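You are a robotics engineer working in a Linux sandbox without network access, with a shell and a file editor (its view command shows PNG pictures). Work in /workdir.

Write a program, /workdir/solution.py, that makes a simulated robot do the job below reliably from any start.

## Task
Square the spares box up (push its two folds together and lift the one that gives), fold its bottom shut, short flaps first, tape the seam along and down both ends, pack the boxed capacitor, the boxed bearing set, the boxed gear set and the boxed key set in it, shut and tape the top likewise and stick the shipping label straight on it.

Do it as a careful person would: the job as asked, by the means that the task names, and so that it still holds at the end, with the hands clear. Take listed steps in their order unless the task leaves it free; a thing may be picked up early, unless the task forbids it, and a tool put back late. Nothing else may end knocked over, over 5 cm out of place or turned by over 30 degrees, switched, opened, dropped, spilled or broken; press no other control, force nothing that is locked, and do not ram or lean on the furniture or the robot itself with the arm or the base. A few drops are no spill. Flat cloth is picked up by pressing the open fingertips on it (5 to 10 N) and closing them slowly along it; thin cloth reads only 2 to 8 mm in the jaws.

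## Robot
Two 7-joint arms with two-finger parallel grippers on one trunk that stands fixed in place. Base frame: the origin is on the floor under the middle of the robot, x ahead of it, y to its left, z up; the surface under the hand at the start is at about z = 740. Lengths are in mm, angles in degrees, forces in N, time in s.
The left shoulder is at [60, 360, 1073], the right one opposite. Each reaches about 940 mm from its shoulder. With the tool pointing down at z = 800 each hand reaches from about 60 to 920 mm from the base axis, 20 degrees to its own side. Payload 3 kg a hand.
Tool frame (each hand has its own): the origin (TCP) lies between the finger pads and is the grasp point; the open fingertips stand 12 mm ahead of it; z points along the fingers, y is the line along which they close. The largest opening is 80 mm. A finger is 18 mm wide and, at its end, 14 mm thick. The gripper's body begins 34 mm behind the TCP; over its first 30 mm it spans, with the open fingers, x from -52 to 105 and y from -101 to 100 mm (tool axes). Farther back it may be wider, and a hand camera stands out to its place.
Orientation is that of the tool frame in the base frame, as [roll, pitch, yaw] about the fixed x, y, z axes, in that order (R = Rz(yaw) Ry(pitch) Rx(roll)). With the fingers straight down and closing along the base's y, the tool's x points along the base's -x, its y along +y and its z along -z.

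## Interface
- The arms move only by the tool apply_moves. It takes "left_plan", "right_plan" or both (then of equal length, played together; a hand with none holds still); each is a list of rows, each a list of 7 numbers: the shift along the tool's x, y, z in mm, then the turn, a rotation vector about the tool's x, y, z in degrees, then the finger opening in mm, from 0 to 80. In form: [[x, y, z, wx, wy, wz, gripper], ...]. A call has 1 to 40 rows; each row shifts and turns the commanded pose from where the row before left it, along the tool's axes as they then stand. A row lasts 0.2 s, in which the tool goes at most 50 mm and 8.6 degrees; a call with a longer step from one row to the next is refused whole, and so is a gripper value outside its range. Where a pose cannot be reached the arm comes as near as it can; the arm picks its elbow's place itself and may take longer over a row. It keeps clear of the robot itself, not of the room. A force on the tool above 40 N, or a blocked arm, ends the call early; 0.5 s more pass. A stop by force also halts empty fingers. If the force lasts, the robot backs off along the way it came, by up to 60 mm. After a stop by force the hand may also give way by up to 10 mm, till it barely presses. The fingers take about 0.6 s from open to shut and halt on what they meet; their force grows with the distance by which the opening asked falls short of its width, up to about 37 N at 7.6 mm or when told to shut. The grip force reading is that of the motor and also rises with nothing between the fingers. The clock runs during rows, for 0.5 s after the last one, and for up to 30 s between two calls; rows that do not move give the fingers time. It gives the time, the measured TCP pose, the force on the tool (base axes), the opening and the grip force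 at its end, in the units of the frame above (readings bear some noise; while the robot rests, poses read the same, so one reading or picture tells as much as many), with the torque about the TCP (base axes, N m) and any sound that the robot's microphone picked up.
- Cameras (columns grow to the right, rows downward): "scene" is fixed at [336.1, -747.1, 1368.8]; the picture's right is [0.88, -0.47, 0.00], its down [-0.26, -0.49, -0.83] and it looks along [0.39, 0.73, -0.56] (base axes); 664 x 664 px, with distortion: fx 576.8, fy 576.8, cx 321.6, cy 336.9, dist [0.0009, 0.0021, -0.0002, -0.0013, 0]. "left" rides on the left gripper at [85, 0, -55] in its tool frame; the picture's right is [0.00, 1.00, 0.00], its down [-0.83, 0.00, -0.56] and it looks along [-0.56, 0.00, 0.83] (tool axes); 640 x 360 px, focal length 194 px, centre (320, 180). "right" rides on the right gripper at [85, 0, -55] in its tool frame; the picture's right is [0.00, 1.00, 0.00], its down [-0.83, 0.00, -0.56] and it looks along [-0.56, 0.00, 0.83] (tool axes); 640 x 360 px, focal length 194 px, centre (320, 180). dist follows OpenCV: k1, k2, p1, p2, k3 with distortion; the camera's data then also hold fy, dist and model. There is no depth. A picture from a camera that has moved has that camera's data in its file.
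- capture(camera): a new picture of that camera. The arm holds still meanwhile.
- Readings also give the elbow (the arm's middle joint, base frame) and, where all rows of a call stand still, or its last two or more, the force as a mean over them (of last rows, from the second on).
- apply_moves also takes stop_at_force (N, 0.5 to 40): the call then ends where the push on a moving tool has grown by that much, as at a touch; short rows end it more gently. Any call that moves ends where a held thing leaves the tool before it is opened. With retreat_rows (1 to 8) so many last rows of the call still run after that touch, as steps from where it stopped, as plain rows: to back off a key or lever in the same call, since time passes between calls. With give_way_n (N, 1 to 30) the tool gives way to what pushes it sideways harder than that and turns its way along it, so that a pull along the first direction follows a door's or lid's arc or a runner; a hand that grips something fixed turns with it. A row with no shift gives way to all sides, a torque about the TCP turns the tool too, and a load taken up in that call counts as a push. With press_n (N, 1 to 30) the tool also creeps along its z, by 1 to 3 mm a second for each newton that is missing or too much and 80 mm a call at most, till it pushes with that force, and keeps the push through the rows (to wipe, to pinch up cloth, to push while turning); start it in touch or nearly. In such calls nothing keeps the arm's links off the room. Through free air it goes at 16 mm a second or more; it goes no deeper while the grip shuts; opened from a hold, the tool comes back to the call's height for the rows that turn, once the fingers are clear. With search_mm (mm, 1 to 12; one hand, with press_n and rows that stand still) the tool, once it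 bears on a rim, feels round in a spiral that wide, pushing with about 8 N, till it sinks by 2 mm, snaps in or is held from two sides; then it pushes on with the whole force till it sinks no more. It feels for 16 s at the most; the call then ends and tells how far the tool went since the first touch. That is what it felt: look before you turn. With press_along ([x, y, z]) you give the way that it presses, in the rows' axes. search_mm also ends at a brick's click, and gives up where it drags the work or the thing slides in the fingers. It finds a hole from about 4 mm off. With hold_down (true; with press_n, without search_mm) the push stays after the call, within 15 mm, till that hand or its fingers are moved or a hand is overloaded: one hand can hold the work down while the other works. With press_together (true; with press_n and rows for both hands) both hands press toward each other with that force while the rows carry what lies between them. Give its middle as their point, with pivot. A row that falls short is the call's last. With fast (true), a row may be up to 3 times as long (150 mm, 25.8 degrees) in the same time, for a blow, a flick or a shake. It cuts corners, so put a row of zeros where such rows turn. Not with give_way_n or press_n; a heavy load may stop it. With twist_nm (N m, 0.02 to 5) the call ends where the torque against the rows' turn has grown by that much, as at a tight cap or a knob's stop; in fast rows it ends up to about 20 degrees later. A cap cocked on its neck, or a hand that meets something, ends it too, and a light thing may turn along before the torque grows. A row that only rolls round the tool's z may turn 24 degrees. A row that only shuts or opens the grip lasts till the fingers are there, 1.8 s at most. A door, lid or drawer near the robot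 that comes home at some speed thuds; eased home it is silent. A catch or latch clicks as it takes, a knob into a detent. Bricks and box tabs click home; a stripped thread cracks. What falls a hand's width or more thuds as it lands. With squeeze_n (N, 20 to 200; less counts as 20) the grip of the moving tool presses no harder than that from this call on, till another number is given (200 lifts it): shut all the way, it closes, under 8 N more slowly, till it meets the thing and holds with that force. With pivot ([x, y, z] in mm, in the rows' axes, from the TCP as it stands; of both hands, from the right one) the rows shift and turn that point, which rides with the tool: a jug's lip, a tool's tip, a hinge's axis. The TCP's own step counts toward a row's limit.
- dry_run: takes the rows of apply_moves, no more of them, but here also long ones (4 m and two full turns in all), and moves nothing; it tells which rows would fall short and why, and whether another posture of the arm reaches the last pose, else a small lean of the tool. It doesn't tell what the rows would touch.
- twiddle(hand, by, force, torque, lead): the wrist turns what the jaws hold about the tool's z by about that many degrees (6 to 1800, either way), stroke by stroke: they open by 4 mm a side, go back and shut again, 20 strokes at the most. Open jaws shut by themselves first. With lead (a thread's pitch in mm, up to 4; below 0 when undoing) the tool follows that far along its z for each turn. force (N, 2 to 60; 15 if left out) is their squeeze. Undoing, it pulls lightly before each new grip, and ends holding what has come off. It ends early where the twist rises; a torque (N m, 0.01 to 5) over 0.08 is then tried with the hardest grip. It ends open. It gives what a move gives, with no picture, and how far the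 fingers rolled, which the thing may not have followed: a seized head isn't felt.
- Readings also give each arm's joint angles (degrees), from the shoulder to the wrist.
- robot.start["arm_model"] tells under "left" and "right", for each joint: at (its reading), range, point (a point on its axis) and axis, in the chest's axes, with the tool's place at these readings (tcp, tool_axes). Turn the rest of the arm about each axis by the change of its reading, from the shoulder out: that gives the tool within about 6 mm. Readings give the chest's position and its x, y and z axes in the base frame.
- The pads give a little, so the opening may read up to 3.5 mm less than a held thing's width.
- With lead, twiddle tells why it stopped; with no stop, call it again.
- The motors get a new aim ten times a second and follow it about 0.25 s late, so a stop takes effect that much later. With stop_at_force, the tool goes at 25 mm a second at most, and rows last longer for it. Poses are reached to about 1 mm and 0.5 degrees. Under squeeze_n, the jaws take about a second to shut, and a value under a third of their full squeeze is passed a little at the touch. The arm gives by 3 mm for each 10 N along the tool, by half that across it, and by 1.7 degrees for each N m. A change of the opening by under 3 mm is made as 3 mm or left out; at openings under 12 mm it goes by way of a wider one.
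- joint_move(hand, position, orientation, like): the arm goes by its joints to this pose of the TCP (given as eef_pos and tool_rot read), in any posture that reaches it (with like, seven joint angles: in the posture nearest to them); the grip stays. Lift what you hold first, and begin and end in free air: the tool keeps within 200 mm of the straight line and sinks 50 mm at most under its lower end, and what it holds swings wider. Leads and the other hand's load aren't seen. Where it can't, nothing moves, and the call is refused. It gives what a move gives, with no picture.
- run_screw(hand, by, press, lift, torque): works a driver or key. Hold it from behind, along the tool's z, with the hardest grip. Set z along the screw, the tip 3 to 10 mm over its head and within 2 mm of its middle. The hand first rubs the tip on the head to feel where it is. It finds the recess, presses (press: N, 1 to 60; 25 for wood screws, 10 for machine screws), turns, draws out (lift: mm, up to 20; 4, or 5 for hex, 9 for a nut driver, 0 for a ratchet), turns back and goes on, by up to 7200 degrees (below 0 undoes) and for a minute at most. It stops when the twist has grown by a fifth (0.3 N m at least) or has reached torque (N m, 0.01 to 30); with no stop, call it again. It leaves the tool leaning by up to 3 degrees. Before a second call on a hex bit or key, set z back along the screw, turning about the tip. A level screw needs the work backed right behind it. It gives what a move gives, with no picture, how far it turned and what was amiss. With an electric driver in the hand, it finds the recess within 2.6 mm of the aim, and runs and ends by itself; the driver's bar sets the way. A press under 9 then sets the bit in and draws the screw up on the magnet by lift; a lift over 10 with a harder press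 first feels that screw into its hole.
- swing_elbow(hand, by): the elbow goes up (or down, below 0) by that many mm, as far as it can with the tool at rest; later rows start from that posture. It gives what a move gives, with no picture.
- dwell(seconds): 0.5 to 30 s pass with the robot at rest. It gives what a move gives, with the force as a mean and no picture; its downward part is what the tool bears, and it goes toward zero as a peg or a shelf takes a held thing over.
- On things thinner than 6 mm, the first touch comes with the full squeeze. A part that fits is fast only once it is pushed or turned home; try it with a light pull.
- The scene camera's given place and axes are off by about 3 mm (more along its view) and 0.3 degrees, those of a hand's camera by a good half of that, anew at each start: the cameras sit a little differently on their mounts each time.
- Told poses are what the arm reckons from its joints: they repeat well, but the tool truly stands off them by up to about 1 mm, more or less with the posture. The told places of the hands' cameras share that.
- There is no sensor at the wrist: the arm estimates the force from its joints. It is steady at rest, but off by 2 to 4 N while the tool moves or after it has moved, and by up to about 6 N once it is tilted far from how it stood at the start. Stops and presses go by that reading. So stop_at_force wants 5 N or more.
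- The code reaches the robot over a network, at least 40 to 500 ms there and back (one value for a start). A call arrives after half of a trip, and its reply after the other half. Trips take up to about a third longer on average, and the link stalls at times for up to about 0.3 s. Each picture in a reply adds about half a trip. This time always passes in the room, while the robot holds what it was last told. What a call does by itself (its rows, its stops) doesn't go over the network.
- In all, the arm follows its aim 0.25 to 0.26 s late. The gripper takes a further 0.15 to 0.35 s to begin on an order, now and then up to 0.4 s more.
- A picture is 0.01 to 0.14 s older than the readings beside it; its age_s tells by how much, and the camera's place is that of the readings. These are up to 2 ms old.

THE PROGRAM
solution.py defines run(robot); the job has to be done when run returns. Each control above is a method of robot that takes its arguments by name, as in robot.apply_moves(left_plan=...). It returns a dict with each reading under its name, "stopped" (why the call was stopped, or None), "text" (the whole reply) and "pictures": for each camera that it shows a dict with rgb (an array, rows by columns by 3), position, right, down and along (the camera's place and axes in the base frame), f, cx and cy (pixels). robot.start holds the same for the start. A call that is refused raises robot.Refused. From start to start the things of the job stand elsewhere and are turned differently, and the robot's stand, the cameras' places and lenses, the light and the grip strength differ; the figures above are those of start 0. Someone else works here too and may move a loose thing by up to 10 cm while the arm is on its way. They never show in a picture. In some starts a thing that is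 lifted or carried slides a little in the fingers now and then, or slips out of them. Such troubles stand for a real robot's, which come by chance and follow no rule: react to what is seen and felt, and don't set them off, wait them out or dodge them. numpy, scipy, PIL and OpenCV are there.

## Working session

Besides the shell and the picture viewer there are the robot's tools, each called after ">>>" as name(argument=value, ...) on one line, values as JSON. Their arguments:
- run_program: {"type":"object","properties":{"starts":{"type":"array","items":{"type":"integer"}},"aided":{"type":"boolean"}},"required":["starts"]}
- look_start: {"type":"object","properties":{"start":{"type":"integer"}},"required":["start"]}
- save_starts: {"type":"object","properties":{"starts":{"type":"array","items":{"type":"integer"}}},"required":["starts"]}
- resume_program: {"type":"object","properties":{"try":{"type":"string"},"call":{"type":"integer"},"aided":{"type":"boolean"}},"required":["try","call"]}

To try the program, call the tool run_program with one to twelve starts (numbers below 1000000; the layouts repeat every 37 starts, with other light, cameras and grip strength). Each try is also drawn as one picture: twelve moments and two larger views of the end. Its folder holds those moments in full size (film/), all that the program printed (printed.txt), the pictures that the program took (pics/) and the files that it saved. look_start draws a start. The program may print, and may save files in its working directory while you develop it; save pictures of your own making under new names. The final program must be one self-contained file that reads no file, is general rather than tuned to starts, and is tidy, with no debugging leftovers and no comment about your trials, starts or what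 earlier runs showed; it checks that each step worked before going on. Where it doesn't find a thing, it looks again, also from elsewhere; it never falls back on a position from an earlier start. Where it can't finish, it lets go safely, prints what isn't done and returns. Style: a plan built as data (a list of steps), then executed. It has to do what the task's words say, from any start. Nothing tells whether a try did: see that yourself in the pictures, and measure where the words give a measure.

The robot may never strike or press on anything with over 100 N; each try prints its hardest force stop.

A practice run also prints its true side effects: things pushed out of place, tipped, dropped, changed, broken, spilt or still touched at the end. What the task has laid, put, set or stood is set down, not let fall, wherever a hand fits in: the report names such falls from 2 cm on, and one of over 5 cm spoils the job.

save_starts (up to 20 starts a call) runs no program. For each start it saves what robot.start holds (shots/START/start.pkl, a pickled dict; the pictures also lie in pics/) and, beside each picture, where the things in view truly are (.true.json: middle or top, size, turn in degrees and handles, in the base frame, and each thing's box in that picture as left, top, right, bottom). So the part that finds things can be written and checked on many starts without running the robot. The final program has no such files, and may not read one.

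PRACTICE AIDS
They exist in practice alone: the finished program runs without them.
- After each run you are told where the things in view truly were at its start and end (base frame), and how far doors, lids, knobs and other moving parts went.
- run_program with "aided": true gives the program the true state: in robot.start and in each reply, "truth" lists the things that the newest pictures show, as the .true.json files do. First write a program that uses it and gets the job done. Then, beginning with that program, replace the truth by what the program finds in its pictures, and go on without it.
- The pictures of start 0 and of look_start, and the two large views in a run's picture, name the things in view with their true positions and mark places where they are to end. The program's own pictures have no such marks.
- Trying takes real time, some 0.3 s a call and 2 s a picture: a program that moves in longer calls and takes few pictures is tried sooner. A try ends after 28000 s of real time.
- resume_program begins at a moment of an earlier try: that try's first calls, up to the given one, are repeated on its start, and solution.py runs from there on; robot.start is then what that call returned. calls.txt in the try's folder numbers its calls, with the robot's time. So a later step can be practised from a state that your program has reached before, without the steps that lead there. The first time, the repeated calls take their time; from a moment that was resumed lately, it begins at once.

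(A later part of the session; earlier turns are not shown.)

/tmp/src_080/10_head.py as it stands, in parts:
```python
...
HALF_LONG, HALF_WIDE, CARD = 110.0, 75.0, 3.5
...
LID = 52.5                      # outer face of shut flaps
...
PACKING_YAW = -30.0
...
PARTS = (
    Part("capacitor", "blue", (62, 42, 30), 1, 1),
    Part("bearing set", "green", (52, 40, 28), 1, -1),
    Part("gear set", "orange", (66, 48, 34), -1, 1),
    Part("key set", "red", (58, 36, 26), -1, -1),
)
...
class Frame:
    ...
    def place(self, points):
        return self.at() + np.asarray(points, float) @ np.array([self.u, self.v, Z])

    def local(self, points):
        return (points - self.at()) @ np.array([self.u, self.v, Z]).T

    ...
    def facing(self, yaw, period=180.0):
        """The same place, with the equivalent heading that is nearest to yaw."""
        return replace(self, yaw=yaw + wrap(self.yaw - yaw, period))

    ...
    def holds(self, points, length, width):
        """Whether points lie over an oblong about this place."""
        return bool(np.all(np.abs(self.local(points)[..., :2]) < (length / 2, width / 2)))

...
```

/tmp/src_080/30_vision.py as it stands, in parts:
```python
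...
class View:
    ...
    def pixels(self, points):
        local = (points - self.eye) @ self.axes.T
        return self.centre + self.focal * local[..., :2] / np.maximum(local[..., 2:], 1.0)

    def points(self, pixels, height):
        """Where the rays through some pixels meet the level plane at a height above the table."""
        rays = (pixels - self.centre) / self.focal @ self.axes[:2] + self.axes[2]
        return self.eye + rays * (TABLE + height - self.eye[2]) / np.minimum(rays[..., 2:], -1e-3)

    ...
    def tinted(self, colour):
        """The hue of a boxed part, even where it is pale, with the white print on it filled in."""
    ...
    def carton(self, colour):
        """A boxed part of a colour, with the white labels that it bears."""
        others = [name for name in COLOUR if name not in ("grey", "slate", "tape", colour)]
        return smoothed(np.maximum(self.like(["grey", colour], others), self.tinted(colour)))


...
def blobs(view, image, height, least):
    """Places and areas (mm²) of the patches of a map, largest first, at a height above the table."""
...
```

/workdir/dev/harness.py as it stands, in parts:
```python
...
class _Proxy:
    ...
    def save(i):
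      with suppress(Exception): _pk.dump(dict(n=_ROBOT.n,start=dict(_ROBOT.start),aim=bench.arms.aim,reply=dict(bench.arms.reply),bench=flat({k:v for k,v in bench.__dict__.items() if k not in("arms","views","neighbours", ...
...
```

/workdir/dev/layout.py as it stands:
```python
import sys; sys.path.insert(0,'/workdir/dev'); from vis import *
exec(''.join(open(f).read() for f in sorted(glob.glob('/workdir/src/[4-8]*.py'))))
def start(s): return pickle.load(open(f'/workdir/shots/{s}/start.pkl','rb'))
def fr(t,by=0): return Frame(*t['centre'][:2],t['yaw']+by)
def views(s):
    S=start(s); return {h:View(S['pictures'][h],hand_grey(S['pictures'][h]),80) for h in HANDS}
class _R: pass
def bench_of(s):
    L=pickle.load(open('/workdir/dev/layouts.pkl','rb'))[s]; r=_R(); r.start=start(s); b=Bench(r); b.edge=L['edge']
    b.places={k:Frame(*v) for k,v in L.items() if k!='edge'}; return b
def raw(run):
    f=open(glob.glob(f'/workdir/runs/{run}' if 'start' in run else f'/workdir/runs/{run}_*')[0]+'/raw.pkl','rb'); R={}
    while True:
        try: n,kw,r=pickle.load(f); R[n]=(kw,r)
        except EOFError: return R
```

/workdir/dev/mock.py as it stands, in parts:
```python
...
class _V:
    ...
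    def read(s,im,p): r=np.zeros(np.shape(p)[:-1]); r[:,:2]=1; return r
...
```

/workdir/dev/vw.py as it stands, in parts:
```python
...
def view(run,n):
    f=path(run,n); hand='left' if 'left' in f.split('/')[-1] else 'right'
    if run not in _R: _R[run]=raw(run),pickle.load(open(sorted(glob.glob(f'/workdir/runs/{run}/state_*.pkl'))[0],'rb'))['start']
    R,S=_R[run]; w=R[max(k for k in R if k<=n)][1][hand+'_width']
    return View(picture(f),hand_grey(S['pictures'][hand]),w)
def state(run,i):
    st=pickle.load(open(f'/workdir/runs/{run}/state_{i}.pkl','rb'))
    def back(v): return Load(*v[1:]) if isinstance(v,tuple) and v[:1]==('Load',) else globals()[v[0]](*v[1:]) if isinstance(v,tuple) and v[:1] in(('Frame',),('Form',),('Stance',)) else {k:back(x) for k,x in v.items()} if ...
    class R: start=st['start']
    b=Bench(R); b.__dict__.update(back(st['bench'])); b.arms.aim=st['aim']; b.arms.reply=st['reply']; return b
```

```bash
cd /workdir && cat src/80_pack.py && cat runs/080_start46/steps.txt | sed -n 11,18p
```

```text
# ---------------------------------------------------------------------------- packing

def open_wide(bench, stray=None):
    """Slide the box near the parts, clear of a stray one, and bend its long flaps outward, out of the hand's way."""
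    slide_box(bench, bench.packing_spot(stray), spreads=(62, 38))


def is_wide_open(bench):
    form = bench.see_box(right=(-35, 0), left=(-35, 0))
    return max(form.right, form.left) < -14


def crowding(bench, grip):
    """By how much the open fingers at a waypoint come too near to the neighbouring parts."""
    position, axes, opening = grip
    return max(0.0, 12 - bench.room([position + side * (opening / 2 + 7) * axes[:, 1] for side in (-1, 1)]))


def part_grip(bench, carton, place, deep):
    """The waypoint that holds a carton by its upper edges near one end, or deep, and its clearance from the box."""
    (length, width, height), inward = carton.size, unit((SHOULDER["left"] - place.at()) * (1, 1, 0))
    end = length / 2 - 10
    holds = [(place.u, end, width + 24, 0)]
    if deep:
        holds = [(place.u, 0, width + 34, 0), (place.u, end, width + 24, 8), (place.v, 0, length + 24, 6)]
    options = []
    for (heading, ahead, opening, cost), side, lean in product(holds, (1, -1), (0, 7, 14, 21)):
        axes = turn(np.cross(Z, inward), lean) @ tool(leaning(-side * heading, 5), side * heading)
        tips = place.at(up=carton.foot + (max(7, height - 25) if deep else height - 10)) + side * heading * ahead
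        grip = tips_at(tips, axes[:, 2], axes[:, 0], min(80, opening))
        options.append((grip, cost + lean / 3 + angle_between(bench.arms.aim["left"][1], axes) / 30 + 3 * crowding(bench, grip)))
    return bench.easiest("left", options)


def reach_part(bench, part, deep):
    """Find a part and bring the open hand over it. If the box is in the way, it is first slid aside.

    Returns the carton, its place and the waypoint of the grip.
    """
    arms = bench.arms

    def stance(carton, place):
        if part_grip(bench, carton, place, deep)[1] < -8 and bench.packing_spot(place).distance(bench.box) > 20:
            open_wide(bench, place)
            is_wide_open(bench)
            arms.park("right")
        return shifted(part_grip(bench, carton, place, deep)[0], (135 if deep else 120) * Z, 80)

    carton, place = bench.see_part(part, stance)
    grip, _ = part_grip(bench, carton, place, deep)
    if angle_between(arms.aim["left"][1], grip[1]) > 40:
        arms.travel({"left": shifted(grip, 120 * Z)})
    arms.go("left", shifted(grip, (45 if deep else 35) * Z, grip[2]), step=25)
    return carton, place, shifted(grip)


def fetch_part(bench, part):
    """A part that could not be packed may lie askew or hemmed in: take it deep and set it down flat on the board."""
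    arms, board = bench.arms, bench.places[TRAY.name]
    carton, place, grip = reach_part(bench, part, deep=True)
    slot = max(board.place(rectangle(100, 110, BOARD_SIZE[2])),
               key=lambda slot: min(bench.room([slot]), 70) - 0.1 * np.linalg.norm(slot - SHOULDER["left"]))
    way = slot - place.at(up=carton.foot)
    arms.go("left", grip, step=3, stop_at_force=7)
    arms.grip(["left"], 0, squeeze_n=20)
    if arms.width("left") < 20:
        raise Trouble(f"the hand missed the {part.name}")
    grip, home = arms.aim["left"], shifted(arms.aim["left"], way)
    bench.loads["left"] = Load(arms.width("left") + 1, home)
    free = all(bench.clearance("left", shifted(grip, share * way + 55 * Z), arms.joints("left")) > -8
               for share in steps(0.2, 1, 0.2))
    lift = (55 if free else 220) * Z
    arms.go("left", shifted(grip, lift), shifted(home, lift), shifted(home, 15 * Z), step=12)
    arms.go("left", shifted(home, -15 * Z), step=3, stop_at_force=7)
    bench.release("left", 20)
    arms.go("left", shifted(arms.aim["left"], 70 * Z), step=20)


def take_part(bench, part):
    arms, again = bench.arms, part in bench.handled
    if again:
        fetch_part(bench, part)
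    carton, _, grip = reach_part(bench, part, deep=False)
    bench.handled.add(part)
    if crowding(bench, arms.aim["left"]) > 3 and not again:
        raise Trouble(f"the {part.name} is hemmed in")
    bench.take("left", part.name, [grip], Load(carton.size[1], grip), 20)
    arms.go("left", shifted(grip, 60 * Z), step=15)


def lower_part(bench, part):
    """Go down the middle of the box, tip the hand toward the part's quarter and set the part down there."""
    arms, box = bench.arms, bench.box.facing(PACKING_YAW)
    camera = -part.across * box.v

    def slot(up, tipped=0.0, across=8.0):
        axes = turn(box.v, -part.along * 14 * tipped) @ tool(leaning(-camera, 5), camera)
        return box.at(part.along * 17 * tipped, part.across * across, up), axes, None

    way_in = [slot(225), slot(120), slot(105, 0.5), slot(90, 1), slot(75, 1, 13)]
    arms.travel({"left": way_in[0]})
    if not bench.holds("left"):
        raise Trouble(f"the {part.name} has left the hand")
    if arms.go("left", *way_in[1:], step=5, spin=2, stop_at_force=9):
        raise Trouble("the hand met the box on its way in")
    for _ in range(2):
        if arms.aim["left"][0][2] > TABLE + 62:
            arms.go("left", slot(62, 1, 16), slot(51, 1, 16), step=2, stop_at_force=5)
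    bench.release("left", 9)
    bench.stowed.add(part)
    arms.go("left", *way_in[:0:-1], step=6)
    arms.go("left", way_in[0], step=20)


def pack(bench, part):
    bench.arms.park("right")
    take_part(bench, part)
    bench.watch_box("right")
    lower_part(bench, part)


def is_packed(bench, part):
    """The part is no longer outside, and it shows on the box's floor: in its quarter, or elsewhere by its colour."""
    bench.see_box()
    box, levels = bench.box.facing(PACKING_YAW), np.array([[30], [bench.mid + LID]])
    quarter = box.place([[(part.along * a, part.across * b, 30) for a in range(10, 106, 4)] for b in range(8, 72, 4)])
    cover = np.nan_to_num([view.read(view.carton(part.colour), quarter) for view in bench.views]).max(axis=0).mean()
    rays = [view.points(view.pixels(blob), levels)
            for view in bench.views for blob in blobs(view, view.tinted(part.colour), 30, 100)]
    return part in bench.stowed and (cover > 0.23 or any(box.holds(ray, 2 * HALF_LONG, 2 * HALF_WIDE + 10) for ray in rays))


10@166 turn it over t445 
11@178 open it wide t486 
12@193 pack the capac t551 
13@216 pack the beari t609 
14@238 pack the gear  t769 
15@303 pack the key s t821 
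16@324 turn the box c t844 
17@334 fold the short t883 
```

```bash
cd /workdir && cat src/60_box.py; cat dev/pic.py
```

```text
# ---------------------------------------------------------------------------- squaring the box up

def drag_flat_box(arms, box, goal):
    """Press the flat box with both hands, slide it to a place and turn it there."""
    line = Frame(box.x, box.y, -90 - (goal.yaw - box.yaw) / 2)
    there = Frame(goal.x, goal.y, line.yaw)

    def press(frame, hand, height):
        outward, lean = -SIDE[hand] * frame.u, 12 * ramp(span(hand, line.at(up=50), -Z), 690, 740)
        return tips_at(frame.at(0, -45, height) + 100 * outward, leaning(outward, lean), outward, 40)

    arms.travel_both(lambda hand: press(line, hand, 90))
    arms.both(lambda hand: [press(line, hand, 20)], step=25)
    arms.both(lambda hand: [press(line, hand, 6)], step=4, rest=1)
    path = [there.moved(by=angle) for angle in steps(0, goal.yaw - box.yaw, 6)]
    arms.both(lambda hand: [press(frame, hand, 6) for frame in path], step=14)
    arms.both(lambda hand: [press(path[-1], hand, 30)], step=15)


def place_flat_box(bench):
    """Bring the flat box to lie across the table, bottom flaps toward the robot, with room at its folds."""
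    for _ in range(7):
        box = bench.see_flat_box()
        goal = bench.flat_spot(box)
        if abs(box.yaw + 90) < 6 and box.distance(goal) < 22:
            return
        drag_flat_box(bench.arms, box, goal)
        bench.places[FLAT.name] = goal
    raise Trouble("the flat box does not follow the hands")


def fold_pushers(box, corner, roll, push):
    """Waypoints of two shut hands that hold the box by its outer folds at a corner angle.

    At roll 0 the box rests on its short wall, at 1 the folds are level, at 2 it rests on its long wall.
    """
    long, short = 2 * HALF_LONG, 2 * HALF_WIDE
    level = np.degrees(np.arctan2(long * sin(corner), short + long * cos(corner)))
    tilt = np.interp(roll, [0, 1, 2], [0, level, corner])
    foot = box.at(HALF_LONG - HALF_WIDE, 0, CARD + 1 + 2 * min(roll, 2 - roll))
    folds = {"left": foot + long * (Z * sin(corner - tilt) - box.u * cos(corner - tilt)),
             "right": foot + short * (Z * sin(tilt) + box.u * cos(tilt))}
    inward = unit(folds["right"] - folds["left"]) * (push - 1.4 * CARD * min(1.41, 1 / cos(corner / 2)) * sin(corner / 2))
    leans = {"left": np.clip((corner - 60) * 0.5, 0, 36), "right": np.clip((corner - 90) * 0.3, 0, 10)}
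    waypoints = {}
    for hand in HANDS:
        outward = -SIDE[hand] * box.u
        camera, _, fingers = tool(leaning(outward, leans[hand]), outward).T
        waypoints[hand] = tips_at(folds[hand] + SIDE[hand] * inward + 3 * fingers + 9 * camera, fingers, camera, 0)
    return waypoints


def open_box(bench):
    """Push the folds together, lift the one that gives and bend the creases past square."""
    arms = bench.arms
    place_flat_box(bench)
    box = bench.box

    def follow(states, **options):
        arms.both(lambda hand: [fold_pushers(box, *state)[hand] for state in states], **options)

    apart = fold_pushers(box, 0, 0, -11)
    arms.travel_both(lambda hand: shifted(apart[hand], 90 * Z, 0))
    arms.both(lambda hand: [shifted(apart[hand], 18 * Z)], step=25)
    if arms.both(lambda hand: [apart[hand]], step=4, stop_at_force=12):
        raise Trouble("a hand met something beside the flat box")
    follow([(0, 0, 7)], step=3, rest=2)
    follow([(corner, 0, 8) for corner in range(2, 17, 2)], step=6, rest=2)
    follow([(corner, ramp(corner, 16, 46), 8 - 5 * ramp(corner, 16, 50)) for corner in range(18, 131, 4)], step=12)
    arms.wait(6)
    follow([(corner, 2 - ramp(corner, 40, 90), 3) for corner in range(126, 39, -4)], step=15)
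    arms.both(lambda hand: [shifted(arms.aim[hand], -SIDE[hand] * 40 * box.u)], step=10)
    bench.box = box.moved(-25)


def is_open(bench):
    return bench.see_box(corner=(30, 55)).corner > 30


def pinch(box, hand, mid, opening=None, lift=0.0, corner=90.0, along=85.0, lean=0.0, spread=0.0):
    """The waypoint at which a hand holds a long flap of the standing box near its upper corner."""
    side, slant = SIDE[hand], HALF_WIDE + CARD / 2
    hinge = box.at(side * (slant * cos(corner) - along), side * slant * sin(corner), mid + LONG_HINGE)
    bend = turn(box.u, -side * spread)
    axes = bend @ tool(leaning(-side * box.u, lean), -side * box.u)
    return hinge + bend @ Z * (FLAP - 6 + lift), axes, opening


def check_pinch(arms, hands):
    for hand in hands:
        if not 1.2 < arms.width(hand) < 6:
            raise Trouble(f"the {hand} hand does not hold its flap")


def stand_box(bench):
    """Take the lying box by its upper long flap and stand it on its top flaps."""
    arms, box, corner = bench.arms, bench.box, bench.form.corner
    goal, lying, standing = bench.spot(lengthwise=False), LYING.mid(bench.form), BOTTOM_UP.mid(bench.form)

    def hold(share, lift=0.0, opening=None):
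        frame = box.toward(goal, share)
        position, axes, _ = pinch(frame, "left", 0, lift=lift, corner=corner, along=92)
        tip = turn(frame.u, 90 * (1 - share))
        height = np.interp(share, [0, 0.2, 0.8, 1], [lying, 165, 165, standing + 8])
        return frame.at(up=height) + tip @ (position - frame.at()), turn(frame.u, -14 * (1 - share)) @ tip @ axes, opening

    path = [hold(share) for share in steps(0.1, 1, 0.1)]
    arms.park("right")
    arms.travel({"left": shifted(hold(0, 45), 70 * Z, 45)}, ahead=lambda _: [hold(0, 45), hold(0), *path])
    arms.go("left", hold(0, 45), step=25)
    if arms.go("left", hold(0), step=5, stop_at_force=10):
        raise Trouble("the hand met the flap instead of taking it")
    arms.grip(["left"], 0)
    check_pinch(arms, ["left"])
    arms.go("left", *path, step=20, spin=5, rest=2)
    check_pinch(arms, ["left"])
    arms.go("left", shifted(hold(1), -8 * Z), step=3, rest=1)
    arms.grip(["left"], 40)
    bench.box = goal


def is_standing(bench):
    bench.see_box(stance=BOTTOM_UP, corner=(55, 75))
    return bench.stance == BOTTOM_UP


def take_flaps(bench, ahead, **stance):
    """Pinch both long flaps of the standing box; ahead gives for each hand where it will take its flap."""
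    arms, spread = bench.arms, {"left": -bench.form.left, "right": -bench.form.right}

    def hold(hand, opening=None, lift=0.0):
        return pinch(bench.box, hand, bench.mid, opening, lift, bench.form.corner, spread=max(0, spread[hand]), **stance)

    arms.travel_both(lambda hand: hold(hand, 50, 45), ahead=lambda hand: [hold(hand), *ahead(hand)])
    if arms.both(lambda hand: [hold(hand)], step=5, stop_at_force=10):
        raise Trouble("a hand met a flap instead of taking it")
    arms.grip(HANDS, 0)
    check_pinch(arms, HANDS)
    bench.weakness = 1 - ramp(arms.reply["right_gripper_force"], 22, 28)


def release_flaps(arms):
    arms.grip(HANDS, 44)
    arms.both(lambda hand: [backed(arms.aim[hand], 45)], step=25)


def square_box(bench):
    """Bend the standing box past square by its long flaps, so that it stays square."""
    arms, stance = bench.arms, {"along": 92, "lean": 15}
    start, goal, corner = bench.box, bench.spot(lengthwise=False), bench.form.corner
    farthest = 132 if corner < 90 else 75

    def hold(box, corner, hand):
        return pinch(box, hand, bench.mid, corner=corner, **stance)

    take_flaps(bench, lambda hand: [hold(goal, farthest, hand)], **stance)
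    arms.both(lambda hand: [hold(start.toward(goal, share), corner + (farthest - corner) * share, hand)
                            for share in steps(0, 1, 0.08)], step=10, rest=10)
    arms.both(lambda hand: [hold(goal, angle, hand) for angle in steps(farthest, 90, 6)], step=10, rest=2)
    release_flaps(arms)
    bench.box = goal


def is_square(bench):
    return abs(bench.see_box(corner=(70, 90)).corner - 90) < 3


def slide_box(bench, goal, spreads=()):
    """Take the standing box by its long flaps, set these upright, slide the box to a place and spread them there."""
    arms = bench.arms
    bench.box = start = bench.box.facing(-45)
    take_flaps(bench, lambda hand: [pinch(start, hand, bench.mid)] + [pinch(goal, hand, bench.mid, spread=angle)
                                                                      for angle in (0, *spreads)])
    arms.both(lambda hand: [pinch(start, hand, bench.mid, corner=bench.form.corner)], step=7, spin=5)
    arms.both(lambda hand: [pinch(start.toward(goal, share), hand, bench.mid) for share in steps(0, 1, 0.06)],
              step=15, rest=1)
    bench.box = bench.station = goal
    for first, last in zip((0, *spreads), spreads):
        arms.both(lambda hand: [pinch(goal, hand, bench.mid, spread=angle) for angle in steps(first, last, 5)],
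                  step=7, rest=12 if last > first else 1)
    release_flaps(arms)


def turn_box(bench, lengthwise):
    slide_box(bench, bench.spot(lengthwise))


def is_turned(bench, lengthwise):
    bench.see_box(right=(0, -20), left=(0, -20))
    goal = bench.spot(lengthwise)
    return abs(wrap(bench.box.yaw - goal.yaw, 180)) < 6 and bench.box.distance(goal) < 18


def shove_box(bench, goal):
    """Slide the folded box to a place, unless it is about there, with open hands astride two opposite corners."""
    arms, start = bench.arms, bench.box.facing(0)
    if start.distance(goal) < 35 and abs(start.yaw - goal.yaw) < 12:
        return False

    def fork(box, hand, gap, up=-27):
        side = SIDE[hand]
        outward = side * unit(box.v - box.u)
        corner = box.at(-side * (HALF_LONG + CARD), side * (HALF_WIDE + CARD), bench.mid + LONG_HINGE + up)
        return tips_at(corner + (gap - 31) * outward, leaning(side * box.v, 20), outward, 80)

    path = [start.toward(goal, share) for share in steps(0, 1, 0.1)]
    arms.travel_both(lambda hand: fork(start, hand, 16, 45), ahead=lambda hand: [fork(box, hand, 0) for box in path])
    if arms.both(lambda hand: [fork(start, hand, 16)], step=5, stop_at_force=10):
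        raise Trouble("a hand met the box instead of going astride it")
    arms.both(lambda hand: [fork(box, hand, 2) for box in path], step=8, spin=4, rest=1)
    arms.both(lambda hand: [fork(goal, hand, 12), fork(goal, hand, 12, 60)], step=15)
    bench.box = goal
    bench.see_box()
    return True


def turn_over(bench):
    """Clamp the box between both hands, by its long walls, and roll it end over end."""
    arms, box = bench.arms, bench.box.facing(0)
    grip_height, height = 97.0, bench.mid + LID + 1

    def clamp(hand, angle, gap, lift):
        inward, camera, lean = -SIDE[hand] * box.v, turn(box.v, angle) @ -Z, 11 * cos(angle)
        up = (HALF_LONG + CARD) * sin(angle) + max(grip_height * cos(angle), (grip_height - height) * cos(angle))
        tips = box.at(up=up + lift) - inward * (HALF_WIDE + CARD + 7 * abs(sin(lean)) + gap)
        return tips_at(tips, inward * cos(lean) + camera * sin(lean), camera, 80)

    def roll(hand):
        return [clamp(hand, angle, -4, 12) for angle in range(0, 181, 6)]

    arms.travel_both(lambda hand: clamp(hand, 0, 45, 120), ahead=roll)
    if arms.both(lambda hand: [clamp(hand, 0, 20, 30), clamp(hand, 0, 10, 0)], step=25):
        raise Trouble("a hand met something beside the box")
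    arms.both(lambda hand: [clamp(hand, 0, -4, 0)], step=4, rest=2)
    arms.both(roll, step=15)
    arms.both(lambda hand: [clamp(hand, 180, -4, -2)], step=3, rest=2)
    arms.both(lambda hand: [clamp(hand, 180, 20, 0), clamp(hand, 180, 60, 200)], step=25)


def is_upright(bench):
    bench.see_box(stance=UPRIGHT)
    return bench.stance == UPRIGHT


"""pic.py RUN call call ... -> v/a.png (2 columns)"""
import sys,glob
from PIL import Image
def path(run,n):
    L=[l for l in open(f'/workdir/runs/{run}/log.txt').read().split('\n') if ' capture ' in l]
    fs=sorted(glob.glob(f'/workdir/runs/{run}/pics/*.png'),key=lambda p:int(p.split('/')[-1].split('_')[0]))
    ns=[int(l.split()[0]) for l in L]; return fs[ns.index(n)+len(fs)-len(ns)]
if __name__=='__main__':
    fs=[]; run=None
    for a in sys.argv[1:]:
        if 'start' in a: run=a
        else: fs.append(path(run,int(a)))
    s=Image.new('RGB',(1280,360*((len(fs)+1)//2)))
    for i,f in enumerate(fs): im=Image.open(f); im.thumbnail((640,360)); s.paste(im,(i%2*640,i//2*360))
    s.save('/workdir/v/a.png')
```

```bash
cd /workdir && awk '/^23[89] /,/^304 /' runs/080_start46/log.txt | grep -v "^      fit" | sed 's/ | r \[.*//' | cut -c1-170
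```

```text
238 t609.1 capture look:687<peer:814<views_of:932 right
== 14 pack the gear set
239 t613.2 apply_moves cross:772<travel:794<park:808 | l [ 564.    63.1 1110.9] F[ 1.   1.8 -0.2] w80.1
240 t615.8 joint_move swing:761<travel:793<peer:813 | l [ 698.3  289.6 1060. ] F[ 0.7  2.6 -0.4] w80.1
241 t617.8 apply_moves cross:772<travel:794<peer:813 | l [698.7 219.  929.8] F[0.6 2.3 1.1] w80.1
242 t617.8 capture look:687<peer:814<see_part:993 left
243 t623.0 apply_moves cross:772<travel:794<peer:813 | l [746.4 166.7 909. ] F[0.9 1.8 1.1] w80.1
244 t623.0 capture look:687<peer:814<see_part:993 left
245 t626.0 apply_moves reach_part:1787<take_part:1817<pack:1851 | l [745.7 170.2 822.1] F[0.7 2.3 0.5] w72.0
246 t628.3 apply_moves take:900<take_part:1821<pack:1851 | l [745.6 170.4 787. ] F[2.  0.8 0.7] w72.0
247 t630.7 apply_moves grip:739<take:902<take_part:1821 | l [745.5 170.6 787. ] F[2.1 0.8 0.7] w46.2
248 t632.4 apply_moves take_part:1822<pack:1851<outcome:2018 | l [745.6 171.2 846.3] F[ 2.   1.2 -0.5] w46.2
249 t635.8 apply_moves cross:772<travel:794<peer:813 | l [745.7 171.3 846.5] F[ 1.4  1.  -0.5] w46.2
250 t635.8 capture look:687<peer:814<views_of:932 right
251 t639.9 apply_moves cross:772<travel:794<park:808 | l [745.6 170.9 846.5] F[ 0.7  1.7 -0.6] w46.2
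252 t643.3 apply_moves cross:772<travel:794<lower_part:1835 | l [ 678.4   73.  1058.5] F[ 0.5  1.9 -0.3] w19.5
      >> heard: thud
      >> stopped in row 12 (left hand): the held thing left the tool; the commanded pose is now the measured one
253 t646.5 joint_move swing:761<travel:793<peer:813 | l [ 562.4  134.  1110. ] F[-1.1  2.3 -0.1] w0.9
254 t649.7 apply_moves cross:772<travel:794<peer:813 | l [ 562.    63.1 1109.9] F[1.2 1.2 0.6] w80.1
255 t649.7 capture look:687<peer:814<views_of:932 left
256 t649.7 capture look:687<peer:814<views_of:932 right
257 t654.2 apply_moves cross:772<travel:794<park:808 | l [ 562.1   63.3 1109.9] F[1.7 1.6 0.9] w80.1
258 t658.2 apply_moves cross:772<travel:794<peer:813 | l [698.9 219.6 930.1] F[0.6 2.3 0.2] w80.1
259 t658.2 capture look:687<peer:814<see_part:993 left
260 t662.0 apply_moves rise:756<travel:792<peer:813 | l [ 698.3  219.5 1060. ] F[1.8 1.8 0.5] w80.1
261 t665.7 joint_move swing:761<travel:793<peer:813 | l [ 694.8  147.4 1059.6] F[0.8 2.5 0.5] w80.1
262 t668.1 apply_moves cross:772<travel:794<peer:813 | l [695.   77.7 909.2] F[-0.2  2.3  1. ] w80.1
263 t668.1 capture look:687<peer:814<see_part:993 left
264 t671.1 apply_moves rise:756<travel:792<peer:813 | l [ 695.5   78.  1061.2] F[0.9 2.6 0.9] w80.1
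265 t674.5 joint_move swing:761<travel:793<peer:813 | l [ 668.3  289.3 1079.7] F[0.7 1.6 0. ] w80.1
266 t676.2 apply_moves cross:772<travel:794<peer:813 | l [ 668.3  219.1 1080.1] F[1.4 1.1 0.4] w80.1
267 t676.2 capture look:687<peer:814<see_part:993 left
268 t682.3 joint_move swing:761<travel:793<peer:813 | l [ 697.9  144.7 1059.5] F[0.5 0.7 1.2] w80.1
269 t684.7 apply_moves cross:772<travel:794<peer:813 | l [698.   74.8 895.3] F[1.1 1.8 0.7] w80.1
270 t684.7 capture look:687<peer:814<see_part:993 left
271 t687.8 apply_moves rise:756<travel:792<peer:813 | l [ 697.9   74.5 1061. ] F[0.5 1.9 0.3] w80.1
272 t691.2 joint_move swing:761<travel:793<peer:813 | l [ 469.6  300.3 1119.7] F[2.  1.5 0.4] w80.1
273 t692.9 apply_moves cross:772<travel:794<peer:813 | l [ 470.2  230.3 1119.5] F[1.1 0.3 0.8] w80.1
274 t692.9 capture look:687<peer:814<see_part:993 left
275 t699.7 joint_move swing:761<travel:793<travel_both:805 | l [ 470.1  229.6 1120.2] F[1.8 1.1 0. ] w80.1
276 t702.6 apply_moves cross:772<travel:794<travel_both:805 | l [586.  103.9 939.7] F[1.2 1.  2. ] w50.1
277 t705.5 apply_moves take_flaps:1257<slide_box:1294<open_wide:1739 | l [573.5  82.9 901.6] F[1.  3.4 1.4] w50.1
278 t709.4 apply_moves grip:739<take_flaps:1259<slide_box:1294 | l [573.7  83.3 901.5] F[1.  3.1 1.5] w3.0
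279 t711.8 apply_moves slide_box:1296<open_wide:1739<stance:1778 | l [554.   49.1 913.9] F[0.7 1.6 2.6] w3.0
280 t716.4 apply_moves slide_box:1297<open_wide:1739<stance:1778 | l [495.8 -54.7 914.1] F[-1.5  3.9  0.2] w3.0
281 t722.5 apply_moves slide_box:1301<open_wide:1739<stance:1778 | l [527.4  -1.3 877.8] F[1.  1.  3.8] w3.0
282 t724.8 apply_moves slide_box:1301<open_wide:1739<stance:1778 | l [518.2 -16.8 899.2] F[1.8 1.4 0.3] w3.0
283 t726.8 apply_moves grip:739<release_flaps:1265<slide_box:1303 | l [518.2 -16.8 899.2] F[2.2 2.  0. ] w43.8
284 t728.1 apply_moves release_flaps:1266<slide_box:1303<open_wide:1739 | l [531.7   7.6 934.2] F[ 0.7  2.3 -0.2] w43.8
285 t729.6 apply_moves rise:756<travel:792<peer:813 | l [ 532.3    7.6 1060.9] F[ 0.   0.8 -0.4] w43.8
286 t734.5 joint_move swing:761<travel:793<peer:813 | l [ 531.8    7.  1060.6] F[ 0.7  3.  -0.4] w43.8
287 t737.6 apply_moves cross:772<travel:794<peer:813 | l [ 507.3  -39.4 1110.8] F[-0.2  1.6  0.2] w79.8
288 t737.6 capture look:687<peer:814<views_of:932 left
289 t737.6 capture look:687<peer:814<views_of:932 right
290 t741.4 apply_moves cross:772<travel:794<park:808 | l [ 506.3  -39.4 1110.5] F[0.1 1.7 1. ] w79.8
291 t744.6 apply_moves cross:772<travel:794<peer:813 | l [681.4  56.  895.6] F[0.1 2.1 0.1] w79.8
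292 t744.6 capture look:687<peer:814<see_part:993 left
293 t751.0 apply_moves cross:772<travel:794<peer:813 | l [ 520.6  -20.4 1119.4] F[0.5 2.2 0.8] w79.8
294 t751.0 capture look:687<peer:814<see_part:993 left
295 t756.5 apply_moves cross:772<travel:794<peer:813 | l [682.8  55.9 909.7] F[0.5 1.7 1. ] w79.8
296 t756.5 capture look:687<peer:814<see_part:993 left
297 t759.3 apply_moves grip:739<get_clear:2004<outcome:2023 | l [682.6  55.9 909.5] F[0.6 1.8 0.5] w79.8
298 t760.6 apply_moves get_clear:2008<outcome:2023<attempt:2029 | l [683.   58.6 939.3] F[ 0.2  1.9 -0.2] w79.8
299 t762.0 apply_moves rise:756<get_clear:2009<outcome:2023 | l [ 683.8   58.8 1061. ] F[0.  2.  0.3] w79.8
300 t766.5 joint_move swing:761<travel:793<peer:813 | l [ 505.1   29.4 1110.2] F[0.9 2.  0.3] w79.8
301 t768.6 apply_moves cross:772<travel:794<peer:813 | l [ 505.3  -40.6 1110.4] F[-0.6  1.8 -0.6] w79.8
302 t768.6 capture look:687<peer:814<views_of:932 left
303 t768.6 capture look:687<peer:814<views_of:932 right
== 15 pack the key set
304 t772.0 apply_moves cross:772<travel:794<park:808 | l [ 504.9  -41.1 1110.4] F[-0.4  1.1 -0.4] w79.8
```

```bash
cd /workdir && python3 dev/pic.py 080_start46 259 263 292 296 302 303
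```

```text
(no output)
```

View /workdir/v/a.png

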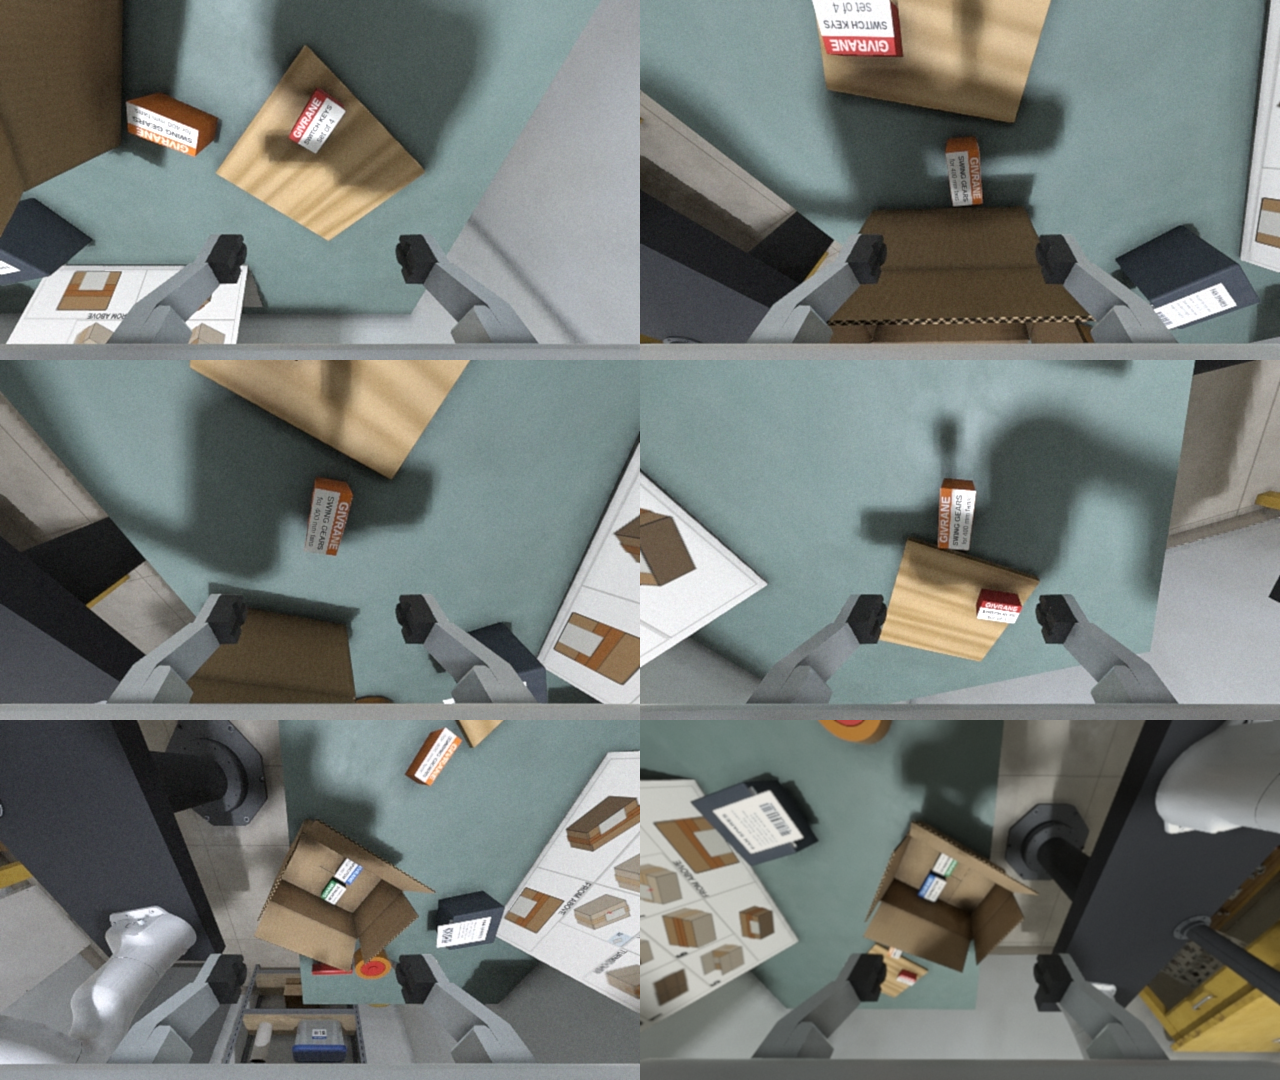

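```bash
cd /workdir && cat src/30_vision.py
```

```text
# ---------------------------------------------------------------------------- seeing

def chroma(rgb):
    rgb = rgb + 4.0
    return np.log(rgb[..., [0, 2]] / rgb[..., 1:2])


def hand_grey(picture):
    """Colour cast of a hand camera, read off the hand's body at the picture's lower edge."""
    return chroma(np.median(picture["rgb"][350:358, 200:440].reshape(-1, 3), axis=0))


class View:
    """A hand camera's picture, as maps that tell how much each pixel looks like something."""

    def __init__(self, picture, grey, opening):
        self.eye = np.array(picture["position"], float)
        self.axes = np.array([picture[key] for key in ("right", "down", "along")], float)
        self.focal, self.centre = picture["f"], np.array([picture["cx"], picture["cy"]], float)
        rgb = cv2.GaussianBlur(picture["rgb"].astype(np.float32), (0, 0), 0.6)
        self.chroma = (chroma(rgb) - grey).astype(np.float32)
        self.warmth = self.chroma[..., 0] - self.chroma[..., 1]
        self.light = np.log(rgb.mean(axis=2) + 4.0)
        rows, columns = np.indices(self.light.shape)
        off = np.abs(columns - self.centre[0]) - 0.95 * opening
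        self.hidden = (rows > 340) | ((rows > 228) & (off > -10) & (off < 45 + (rows - 228)))
        self.hidden[[0, -1]] = self.hidden[:, [0, -1]] = True

    def pixels(self, points):
        local = (points - self.eye) @ self.axes.T
        return self.centre + self.focal * local[..., :2] / np.maximum(local[..., 2:], 1.0)

    def points(self, pixels, height):
        """Where the rays through some pixels meet the level plane at a height above the table."""
        rays = (pixels - self.centre) / self.focal @ self.axes[:2] + self.axes[2]
        return self.eye + rays * (TABLE + height - self.eye[2]) / np.minimum(rays[..., 2:], -1e-3)

    def read(self, image, points):
        """Values of a map at a table of points; NaN where they are out of sight."""
        where = self.pixels(points).astype(np.float32)
        image = np.where(self.hidden, np.nan, image).astype(np.float32)
        return cv2.remap(image, where, None, cv2.INTER_LINEAR, borderValue=np.nan)

    def like(self, colours, others):
        near, far = (np.min([np.linalg.norm(self.chroma - COLOUR[name], axis=2) for name in names], axis=0)
                     for names in (colours, others))
        return ramp(far / (near + far + 1e-6), 0.25, 0.75)

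    def only(self, colour):
        return self.like([colour], [name for name in COLOUR if name != colour])

    def card(self):
        return ramp(self.warmth, 0.06, 0.36) - ramp(self.warmth, 0.75, 1.0)

    def red(self):
        return self.like(["red"], ["table", "card", "tape", "orange"])

    def gun(self):
        return self.like(["red", "tape", "orange"], ["table", "card", "grey", "slate"])

    def tinted(self, colour):
        """The hue of a boxed part, even where it is pale, with the white print on it filled in."""
        hue = unit(np.array(COLOUR[colour]))

        def strength(chroma):
            return chroma @ hue - 1.5 * np.abs(chroma @ (hue[1], -hue[0]))

        plain = max(strength(np.array(COLOUR[name])) for name in ("grey", "table", "card", "slate"))
        coloured = ramp(strength(self.chroma) - plain, 0.1, 0.3)
        return cv2.morphologyEx(coloured.astype(np.float32), cv2.MORPH_CLOSE, np.ones((7, 7)))

    def label(self):
        bright = ramp(self.light - cv2.dilate(self.light, np.ones((25, 25))), -0.9, -0.4)
        return smoothed(self.like(["grey"], ["table", "card", "slate"]) * bright)

    def carton(self, colour):
        """A boxed part of a colour, with the white labels that it bears."""
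        others = [name for name in COLOUR if name not in ("grey", "slate", "tape", colour)]
        return smoothed(np.maximum(self.like(["grey", colour], others), self.tinted(colour)))


def smoothed(image):
    """A map without its narrow gaps and its thin lines."""
    image = cv2.morphologyEx(image.astype(np.float32), cv2.MORPH_CLOSE, np.ones((3, 3)))
    return cv2.morphologyEx(image, cv2.MORPH_OPEN, np.ones((3, 3)))


def edge_points(shape, spacing):
    """Points along all edges of a shape, and the directions of these edges."""
    starts = np.vstack(shape)
    edges = np.vstack([np.roll(polygon, 1, axis=0) for polygon in shape]) - starts
    counts = np.ceil(np.linalg.norm(edges, axis=1) / spacing - 1e-6).astype(int)
    shares = np.concatenate([(np.arange(count) + 0.5) / count for count in counts])
    starts, edges = np.repeat(starts, counts, axis=0), np.repeat(edges, counts, axis=0)
    return starts + edges * shares[:, None], edges


def outline(view, shape, frame, spacing):
    """Which edge points of a shape a view sees on its outline, and the way inward from them."""
    cover = np.zeros(view.light.shape, np.uint8)
    eye, fills = frame.local(view.eye), [1] * len(shape)
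    if isinstance(shape, Screened):
        fills[-1:] = [0] * int(shape.hides_from(eye))
    for polygon, fill in zip(shape, fills):
        corners = view.pixels(frame.place(polygon)).clip(-2e3, 2e3)
        cv2.fillConvexPoly(cover, np.round(corners * 16).astype(np.int32), fill, shift=4)
    points, edges = edge_points(shape, spacing)
    rays = points - eye
    normals = unit(np.cross(edges, rays) + 1e-9)
    probe = normals * 2.0 * np.linalg.norm(rays, axis=1, keepdims=True) / view.focal
    ahead, behind = view.read(cover, frame.place([points + probe, points - probe]))
    keep = np.abs(ahead - behind) > 0.6
    return keep, normals[keep] * np.sign(ahead - behind)[keep, None]


def contrast(view, image, pairs, poses):
    """For each pose (x, y, yaw), the summed fall of a map from inner to outer points."""
    sums = []
    for chunk in np.array_split(poses, len(poses) // 4000 + 1):
        x, y, c, s = chunk[:, :1], chunk[:, 1:2], cos(chunk[:, 2:]), sin(chunk[:, 2:])
        inner, outer = (view.read(image, np.stack(np.broadcast_arrays(
            x + c * a - s * b, y + s * a + c * b, TABLE + z), axis=-1)) for a, b, z in pairs.transpose(0, 2, 1))
        sums.append(np.nansum(np.clip(inner - outer, -1, 1), axis=1))
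    return np.concatenate(sums)


def fit(evidence, shape, guess, reach=(20, 20), swing=10, coarse=6.0):
    """Find a shape by its outline, within reach of a guess and turned by swing at most.

    evidence is a list of (view, map). Returns the frame and the share of the outline that fits.
    """
    radius = max(np.hypot(*polygon[:, :2].T).max() for polygon in shape)
    pitch = coarse
    while True:
        angle = np.degrees(pitch / radius)
        ranges = [np.arange(-(span // size), span // size + 1) * size
                  for span, size in zip((*reach, swing), (pitch, pitch, angle))]
        poses = np.stack(np.meshgrid(*ranges), axis=-1).reshape(-1, 3) + (guess.x, guess.y, guess.yaw)
        total, count = np.zeros(len(poses)), 0
        for view, image in evidence:
            pixel = np.linalg.norm(guess.at() - view.eye) / view.focal
            spacing = radius / (6 if pitch == coarse else 16)
            keep, inward = outline(view, shape, guess, spacing)
            if keep.any():
                points, gap = edge_points(shape, spacing)[0][keep], inward * max(pitch, 2 * pixel)
                total += contrast(view, image, np.stack([points + gap, points - gap]), poses)
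                count += keep.sum()
        if count < 8:
            return guess, 0.0
        guess, quality = Frame(*poses[total.argmax()]), total.max() / count
        if pitch < 2.5:
            return guess, quality
        reach, swing, pitch = (1.6 * pitch, 1.6 * pitch), 1.6 * angle, pitch / 2


def edge_distance(image):
    """For each pixel of a map, how many pixels it lies inside (or, below zero, outside) its patches."""
    mask = (cv2.resize(image, None, fx=2, fy=2) > 0.5).astype(np.uint8)
    inside, outside = (cv2.distanceTransform(part, cv2.DIST_L2, 5) for part in (mask, 1 - mask))
    return cv2.resize(inside - outside - (mask - 0.5), None, fx=0.5, fy=0.5, interpolation=cv2.INTER_AREA) / 2


def refine(evidence, shape_of, frame, angles=(), spacing=9.0):
    """Settle a frame, and the angles that its shape depends on, on the edges in some maps.

    Returns both, and the share of the outline that then lies on an edge.
    """
    fields = [(view, edge_distance(image)) for view, image in evidence]
    first = values = np.array([*astuple(frame), *angles])

    def misses(values):
        points = Frame(*values[:3]).place(edge_points(shape_of(*values[3:]), spacing)[0])
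        return np.concatenate([map_coordinates(field, view.pixels(points[keep]).T[::-1], order=1, mode="nearest")
                               for (view, field), keep in zip(fields, keeps)] + [(values - first) / 25])

    for _ in range(2):
        keeps = [outline(view, shape_of(*values[3:]), Frame(*values[:3]), spacing)[0] for view, _ in fields]
        values = least_squares(misses, values, loss="cauchy", f_scale=1.5, max_nfev=15, bounds=(first - 45, first + 45),
                               diff_step=0.1 / np.maximum(np.abs(values), 1e-3)).x
    return Frame(*values[:3]), values[3:], np.mean(np.exp(-(misses(values) / 2.5) ** 2))


def match(evidence, stance, form, guess, reach, swing, coarse):
    """Place, stance, form and quality of the opened box, starting from a guess of its form and place."""
    frame, _ = fit(evidence, stance.shape(form), guess, (reach, reach), swing, coarse)
    frame, angles, quality = refine(evidence, lambda *angles: stance.shape(Form(*angles)), frame, astuple(form))
    return frame, stance, Form(*angles), quality


def table_edge(view):
    """x of the table's front edge."""
    xs, ys = np.arange(250.0, 650.0, 2.0), view.eye[1] + np.arange(-300.0, 300.0, 10.0)
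    grid = np.stack(np.broadcast_arrays(xs[:, None], ys, TABLE), axis=-1)
    seen = np.nan_to_num(view.read(view.only("table"), grid)).mean(axis=1)
    return xs[np.argmax(seen > 0.5 * seen.max())]


def slot_side(views, frame):
    """Above zero if the slots between the upper flaps of the flat box lie toward -u."""
    across = np.r_[-118:-60:4, 62:120:4]
    depth = np.zeros(2)
    for view in views:
        for i, side in enumerate((-1, 1)):
            grid = np.array([[frame.at(side * along, b, 9) for b in across] for along in range(23, 48)])
            light = view.read(view.light, grid)
            dips = np.median(light, axis=0) - light.min(axis=0)
            depth[i] += np.nansum(dips)
    return depth[0] - depth[1]


def blobs(view, image, height, least):
    """Places and areas (mm²) of the patches of a map, largest first, at a height above the table."""
    mask = ((image > 0.6) & ~view.hidden).astype(np.uint8)
    _, _, stats, centres = cv2.connectedComponentsWithStats(mask)
    found = []
    for pixels, point in zip(stats[1:, cv2.CC_STAT_AREA], view.points(centres[1:], height)):
        area = pixels * ((point - view.eye) @ view.axes[2] / view.focal) ** 2
        if area > least and pixels > 8:
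            found.append((area, point))
    return [point for _, point in sorted(found, key=lambda blob: -blob[0])]
```

```bash
cd /workdir && awk '/^259 /,/^304 /' runs/080_start46/log.txt | grep -A14 "^263 \|^296 " | grep "fit refined\|^2" | cut -c1-120; cat > /tmp/a.py <<'E'
exec(open('/workdir/dev/vw.py').read())
run='080_start46'; b=state(run,15); part=PARTS[2]; print(b.box,b.form)
V=[view(run,n) for n in (302,303)]
box, levels = b.box.facing(PACKING_YAW), np.array([[30], [b.mid + LID]])
quarter = box.place([[(part.along * a, part.across * c, 30) for a in range(10, 106, 4)] for c in range(8, 72, 4)])
print([np.nan_to_num(v.read(v.carton(part.colour), quarter)).mean() for v in V])
for v in V:
    for blob in blobs(v, v.tinted(part.colour), 30, 100):
        ray=v.points(v.pixels(blob), levels); print(np.round(v.pixels(blob)),np.round(box.local(ray)).tolist(),box.holds(ray, 2 * HALF_LONG, 2 * HALF_WIDE + 10))
W=[view(run,n) for n in (263,292,296,302)]
o=np.vstack([np.hstack([v.carton('orange'),v.tinted('orange')]) for v in W]); Image.fromarray((o*255).astype(np.uint8)).resize((1000,1125)).save('/workdir/v/a.png')
E
python3 /tmp/a.py
```

```text
263 t668.1 capture look:687<peer:814<see_part:993 left
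      fit refined [701.2  71.3  49.6] [] q0.41
      fit refined [681.9  46.5  64.4] [] q0.44
      fit refined [696.2  79.3  57.4] [] q0.51
      fit refined [688.3  63.9  57.6] [] q0.65
      fit refined [682.6  53.3 -42.1] [] q0.34
      fit refined [687.9  60.8  61. ] [] q0.54
      fit refined [653.  51. -26.] [] q0.52
296 t756.5 capture look:687<peer:814<see_part:993 left
      fit refined [693.2  43.2 -21. ] [] q0.43
      fit refined [692.   63.4  62.4] [] q0.49
      fit refined [691.1  35.8 -21.6] [] q0.44
      fit refined [683.7  55.1  65.9] [] q0.70
      fit refined [683.8  37.7 -25.5] [] q0.47
      fit refined [680.9  45.9  65.4] [] q0.71
      fit refined [692.   63.4  62.4] [] q0.49
Frame(x=np.float64(529.780430147137), y=np.float64(-165.94198523186455), yaw=np.float64(-30.497870210011154)) Form(corner=np.float64(91.04268055217823), short=np.float64(0.29974465339331396), right=np.float64(-23.671945597731103), left=np.float64(-35.059794480334965))
[np.float32(0.0005061387), np.float32(0.14944808)]
[369. 245.] [[267.0, -197.0, 30.0], [192.0, -128.0, 105.0]] False
[533. 189.] [[485.0, 188.0, 30.0], [368.0, 185.0, 105.0]] False
[294. 280.] [[153.0, -510.0, 30.0], [100.0, -381.0, 105.0]] False
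[606. 110.] [[405.0, 367.0, 30.0], [304.0, 329.0, 105.0]] False
[422.  33.] [[3.0, 270.0, 30.0], [-22.0, 251.0, 105.0]] False
[323. 199.] [[-88.0, 84.0, 30.0], [-55.0, 31.0, 105.0]] False
[259. 172.] [[85.0, 92.0, 30.0], [85.0, 38.0, 105.0]] False
[ 58. 122.] [[484.0, 186.0, 30.0], [408.0, 114.0, 105.0]] False
[214.   9.] [[252.0, -153.0, 30.0], [220.0, -161.0, 105.0]] False
[ 40. 211.] [[561.0, 519.0, 30.0], [471.0, 384.0, 105.0]] False
[110. 195.] [[394.0, 353.0, 30.0], [335.0, 249.0, 105.0]] False
[587. 188.] [[-649.0, -285.0, 30.0], [-510.0, -268.0, 105.0]] False
[302. 183.] [[-17.0, 69.0, 30.0], [3.0, 20.0, 105.0]] True
```

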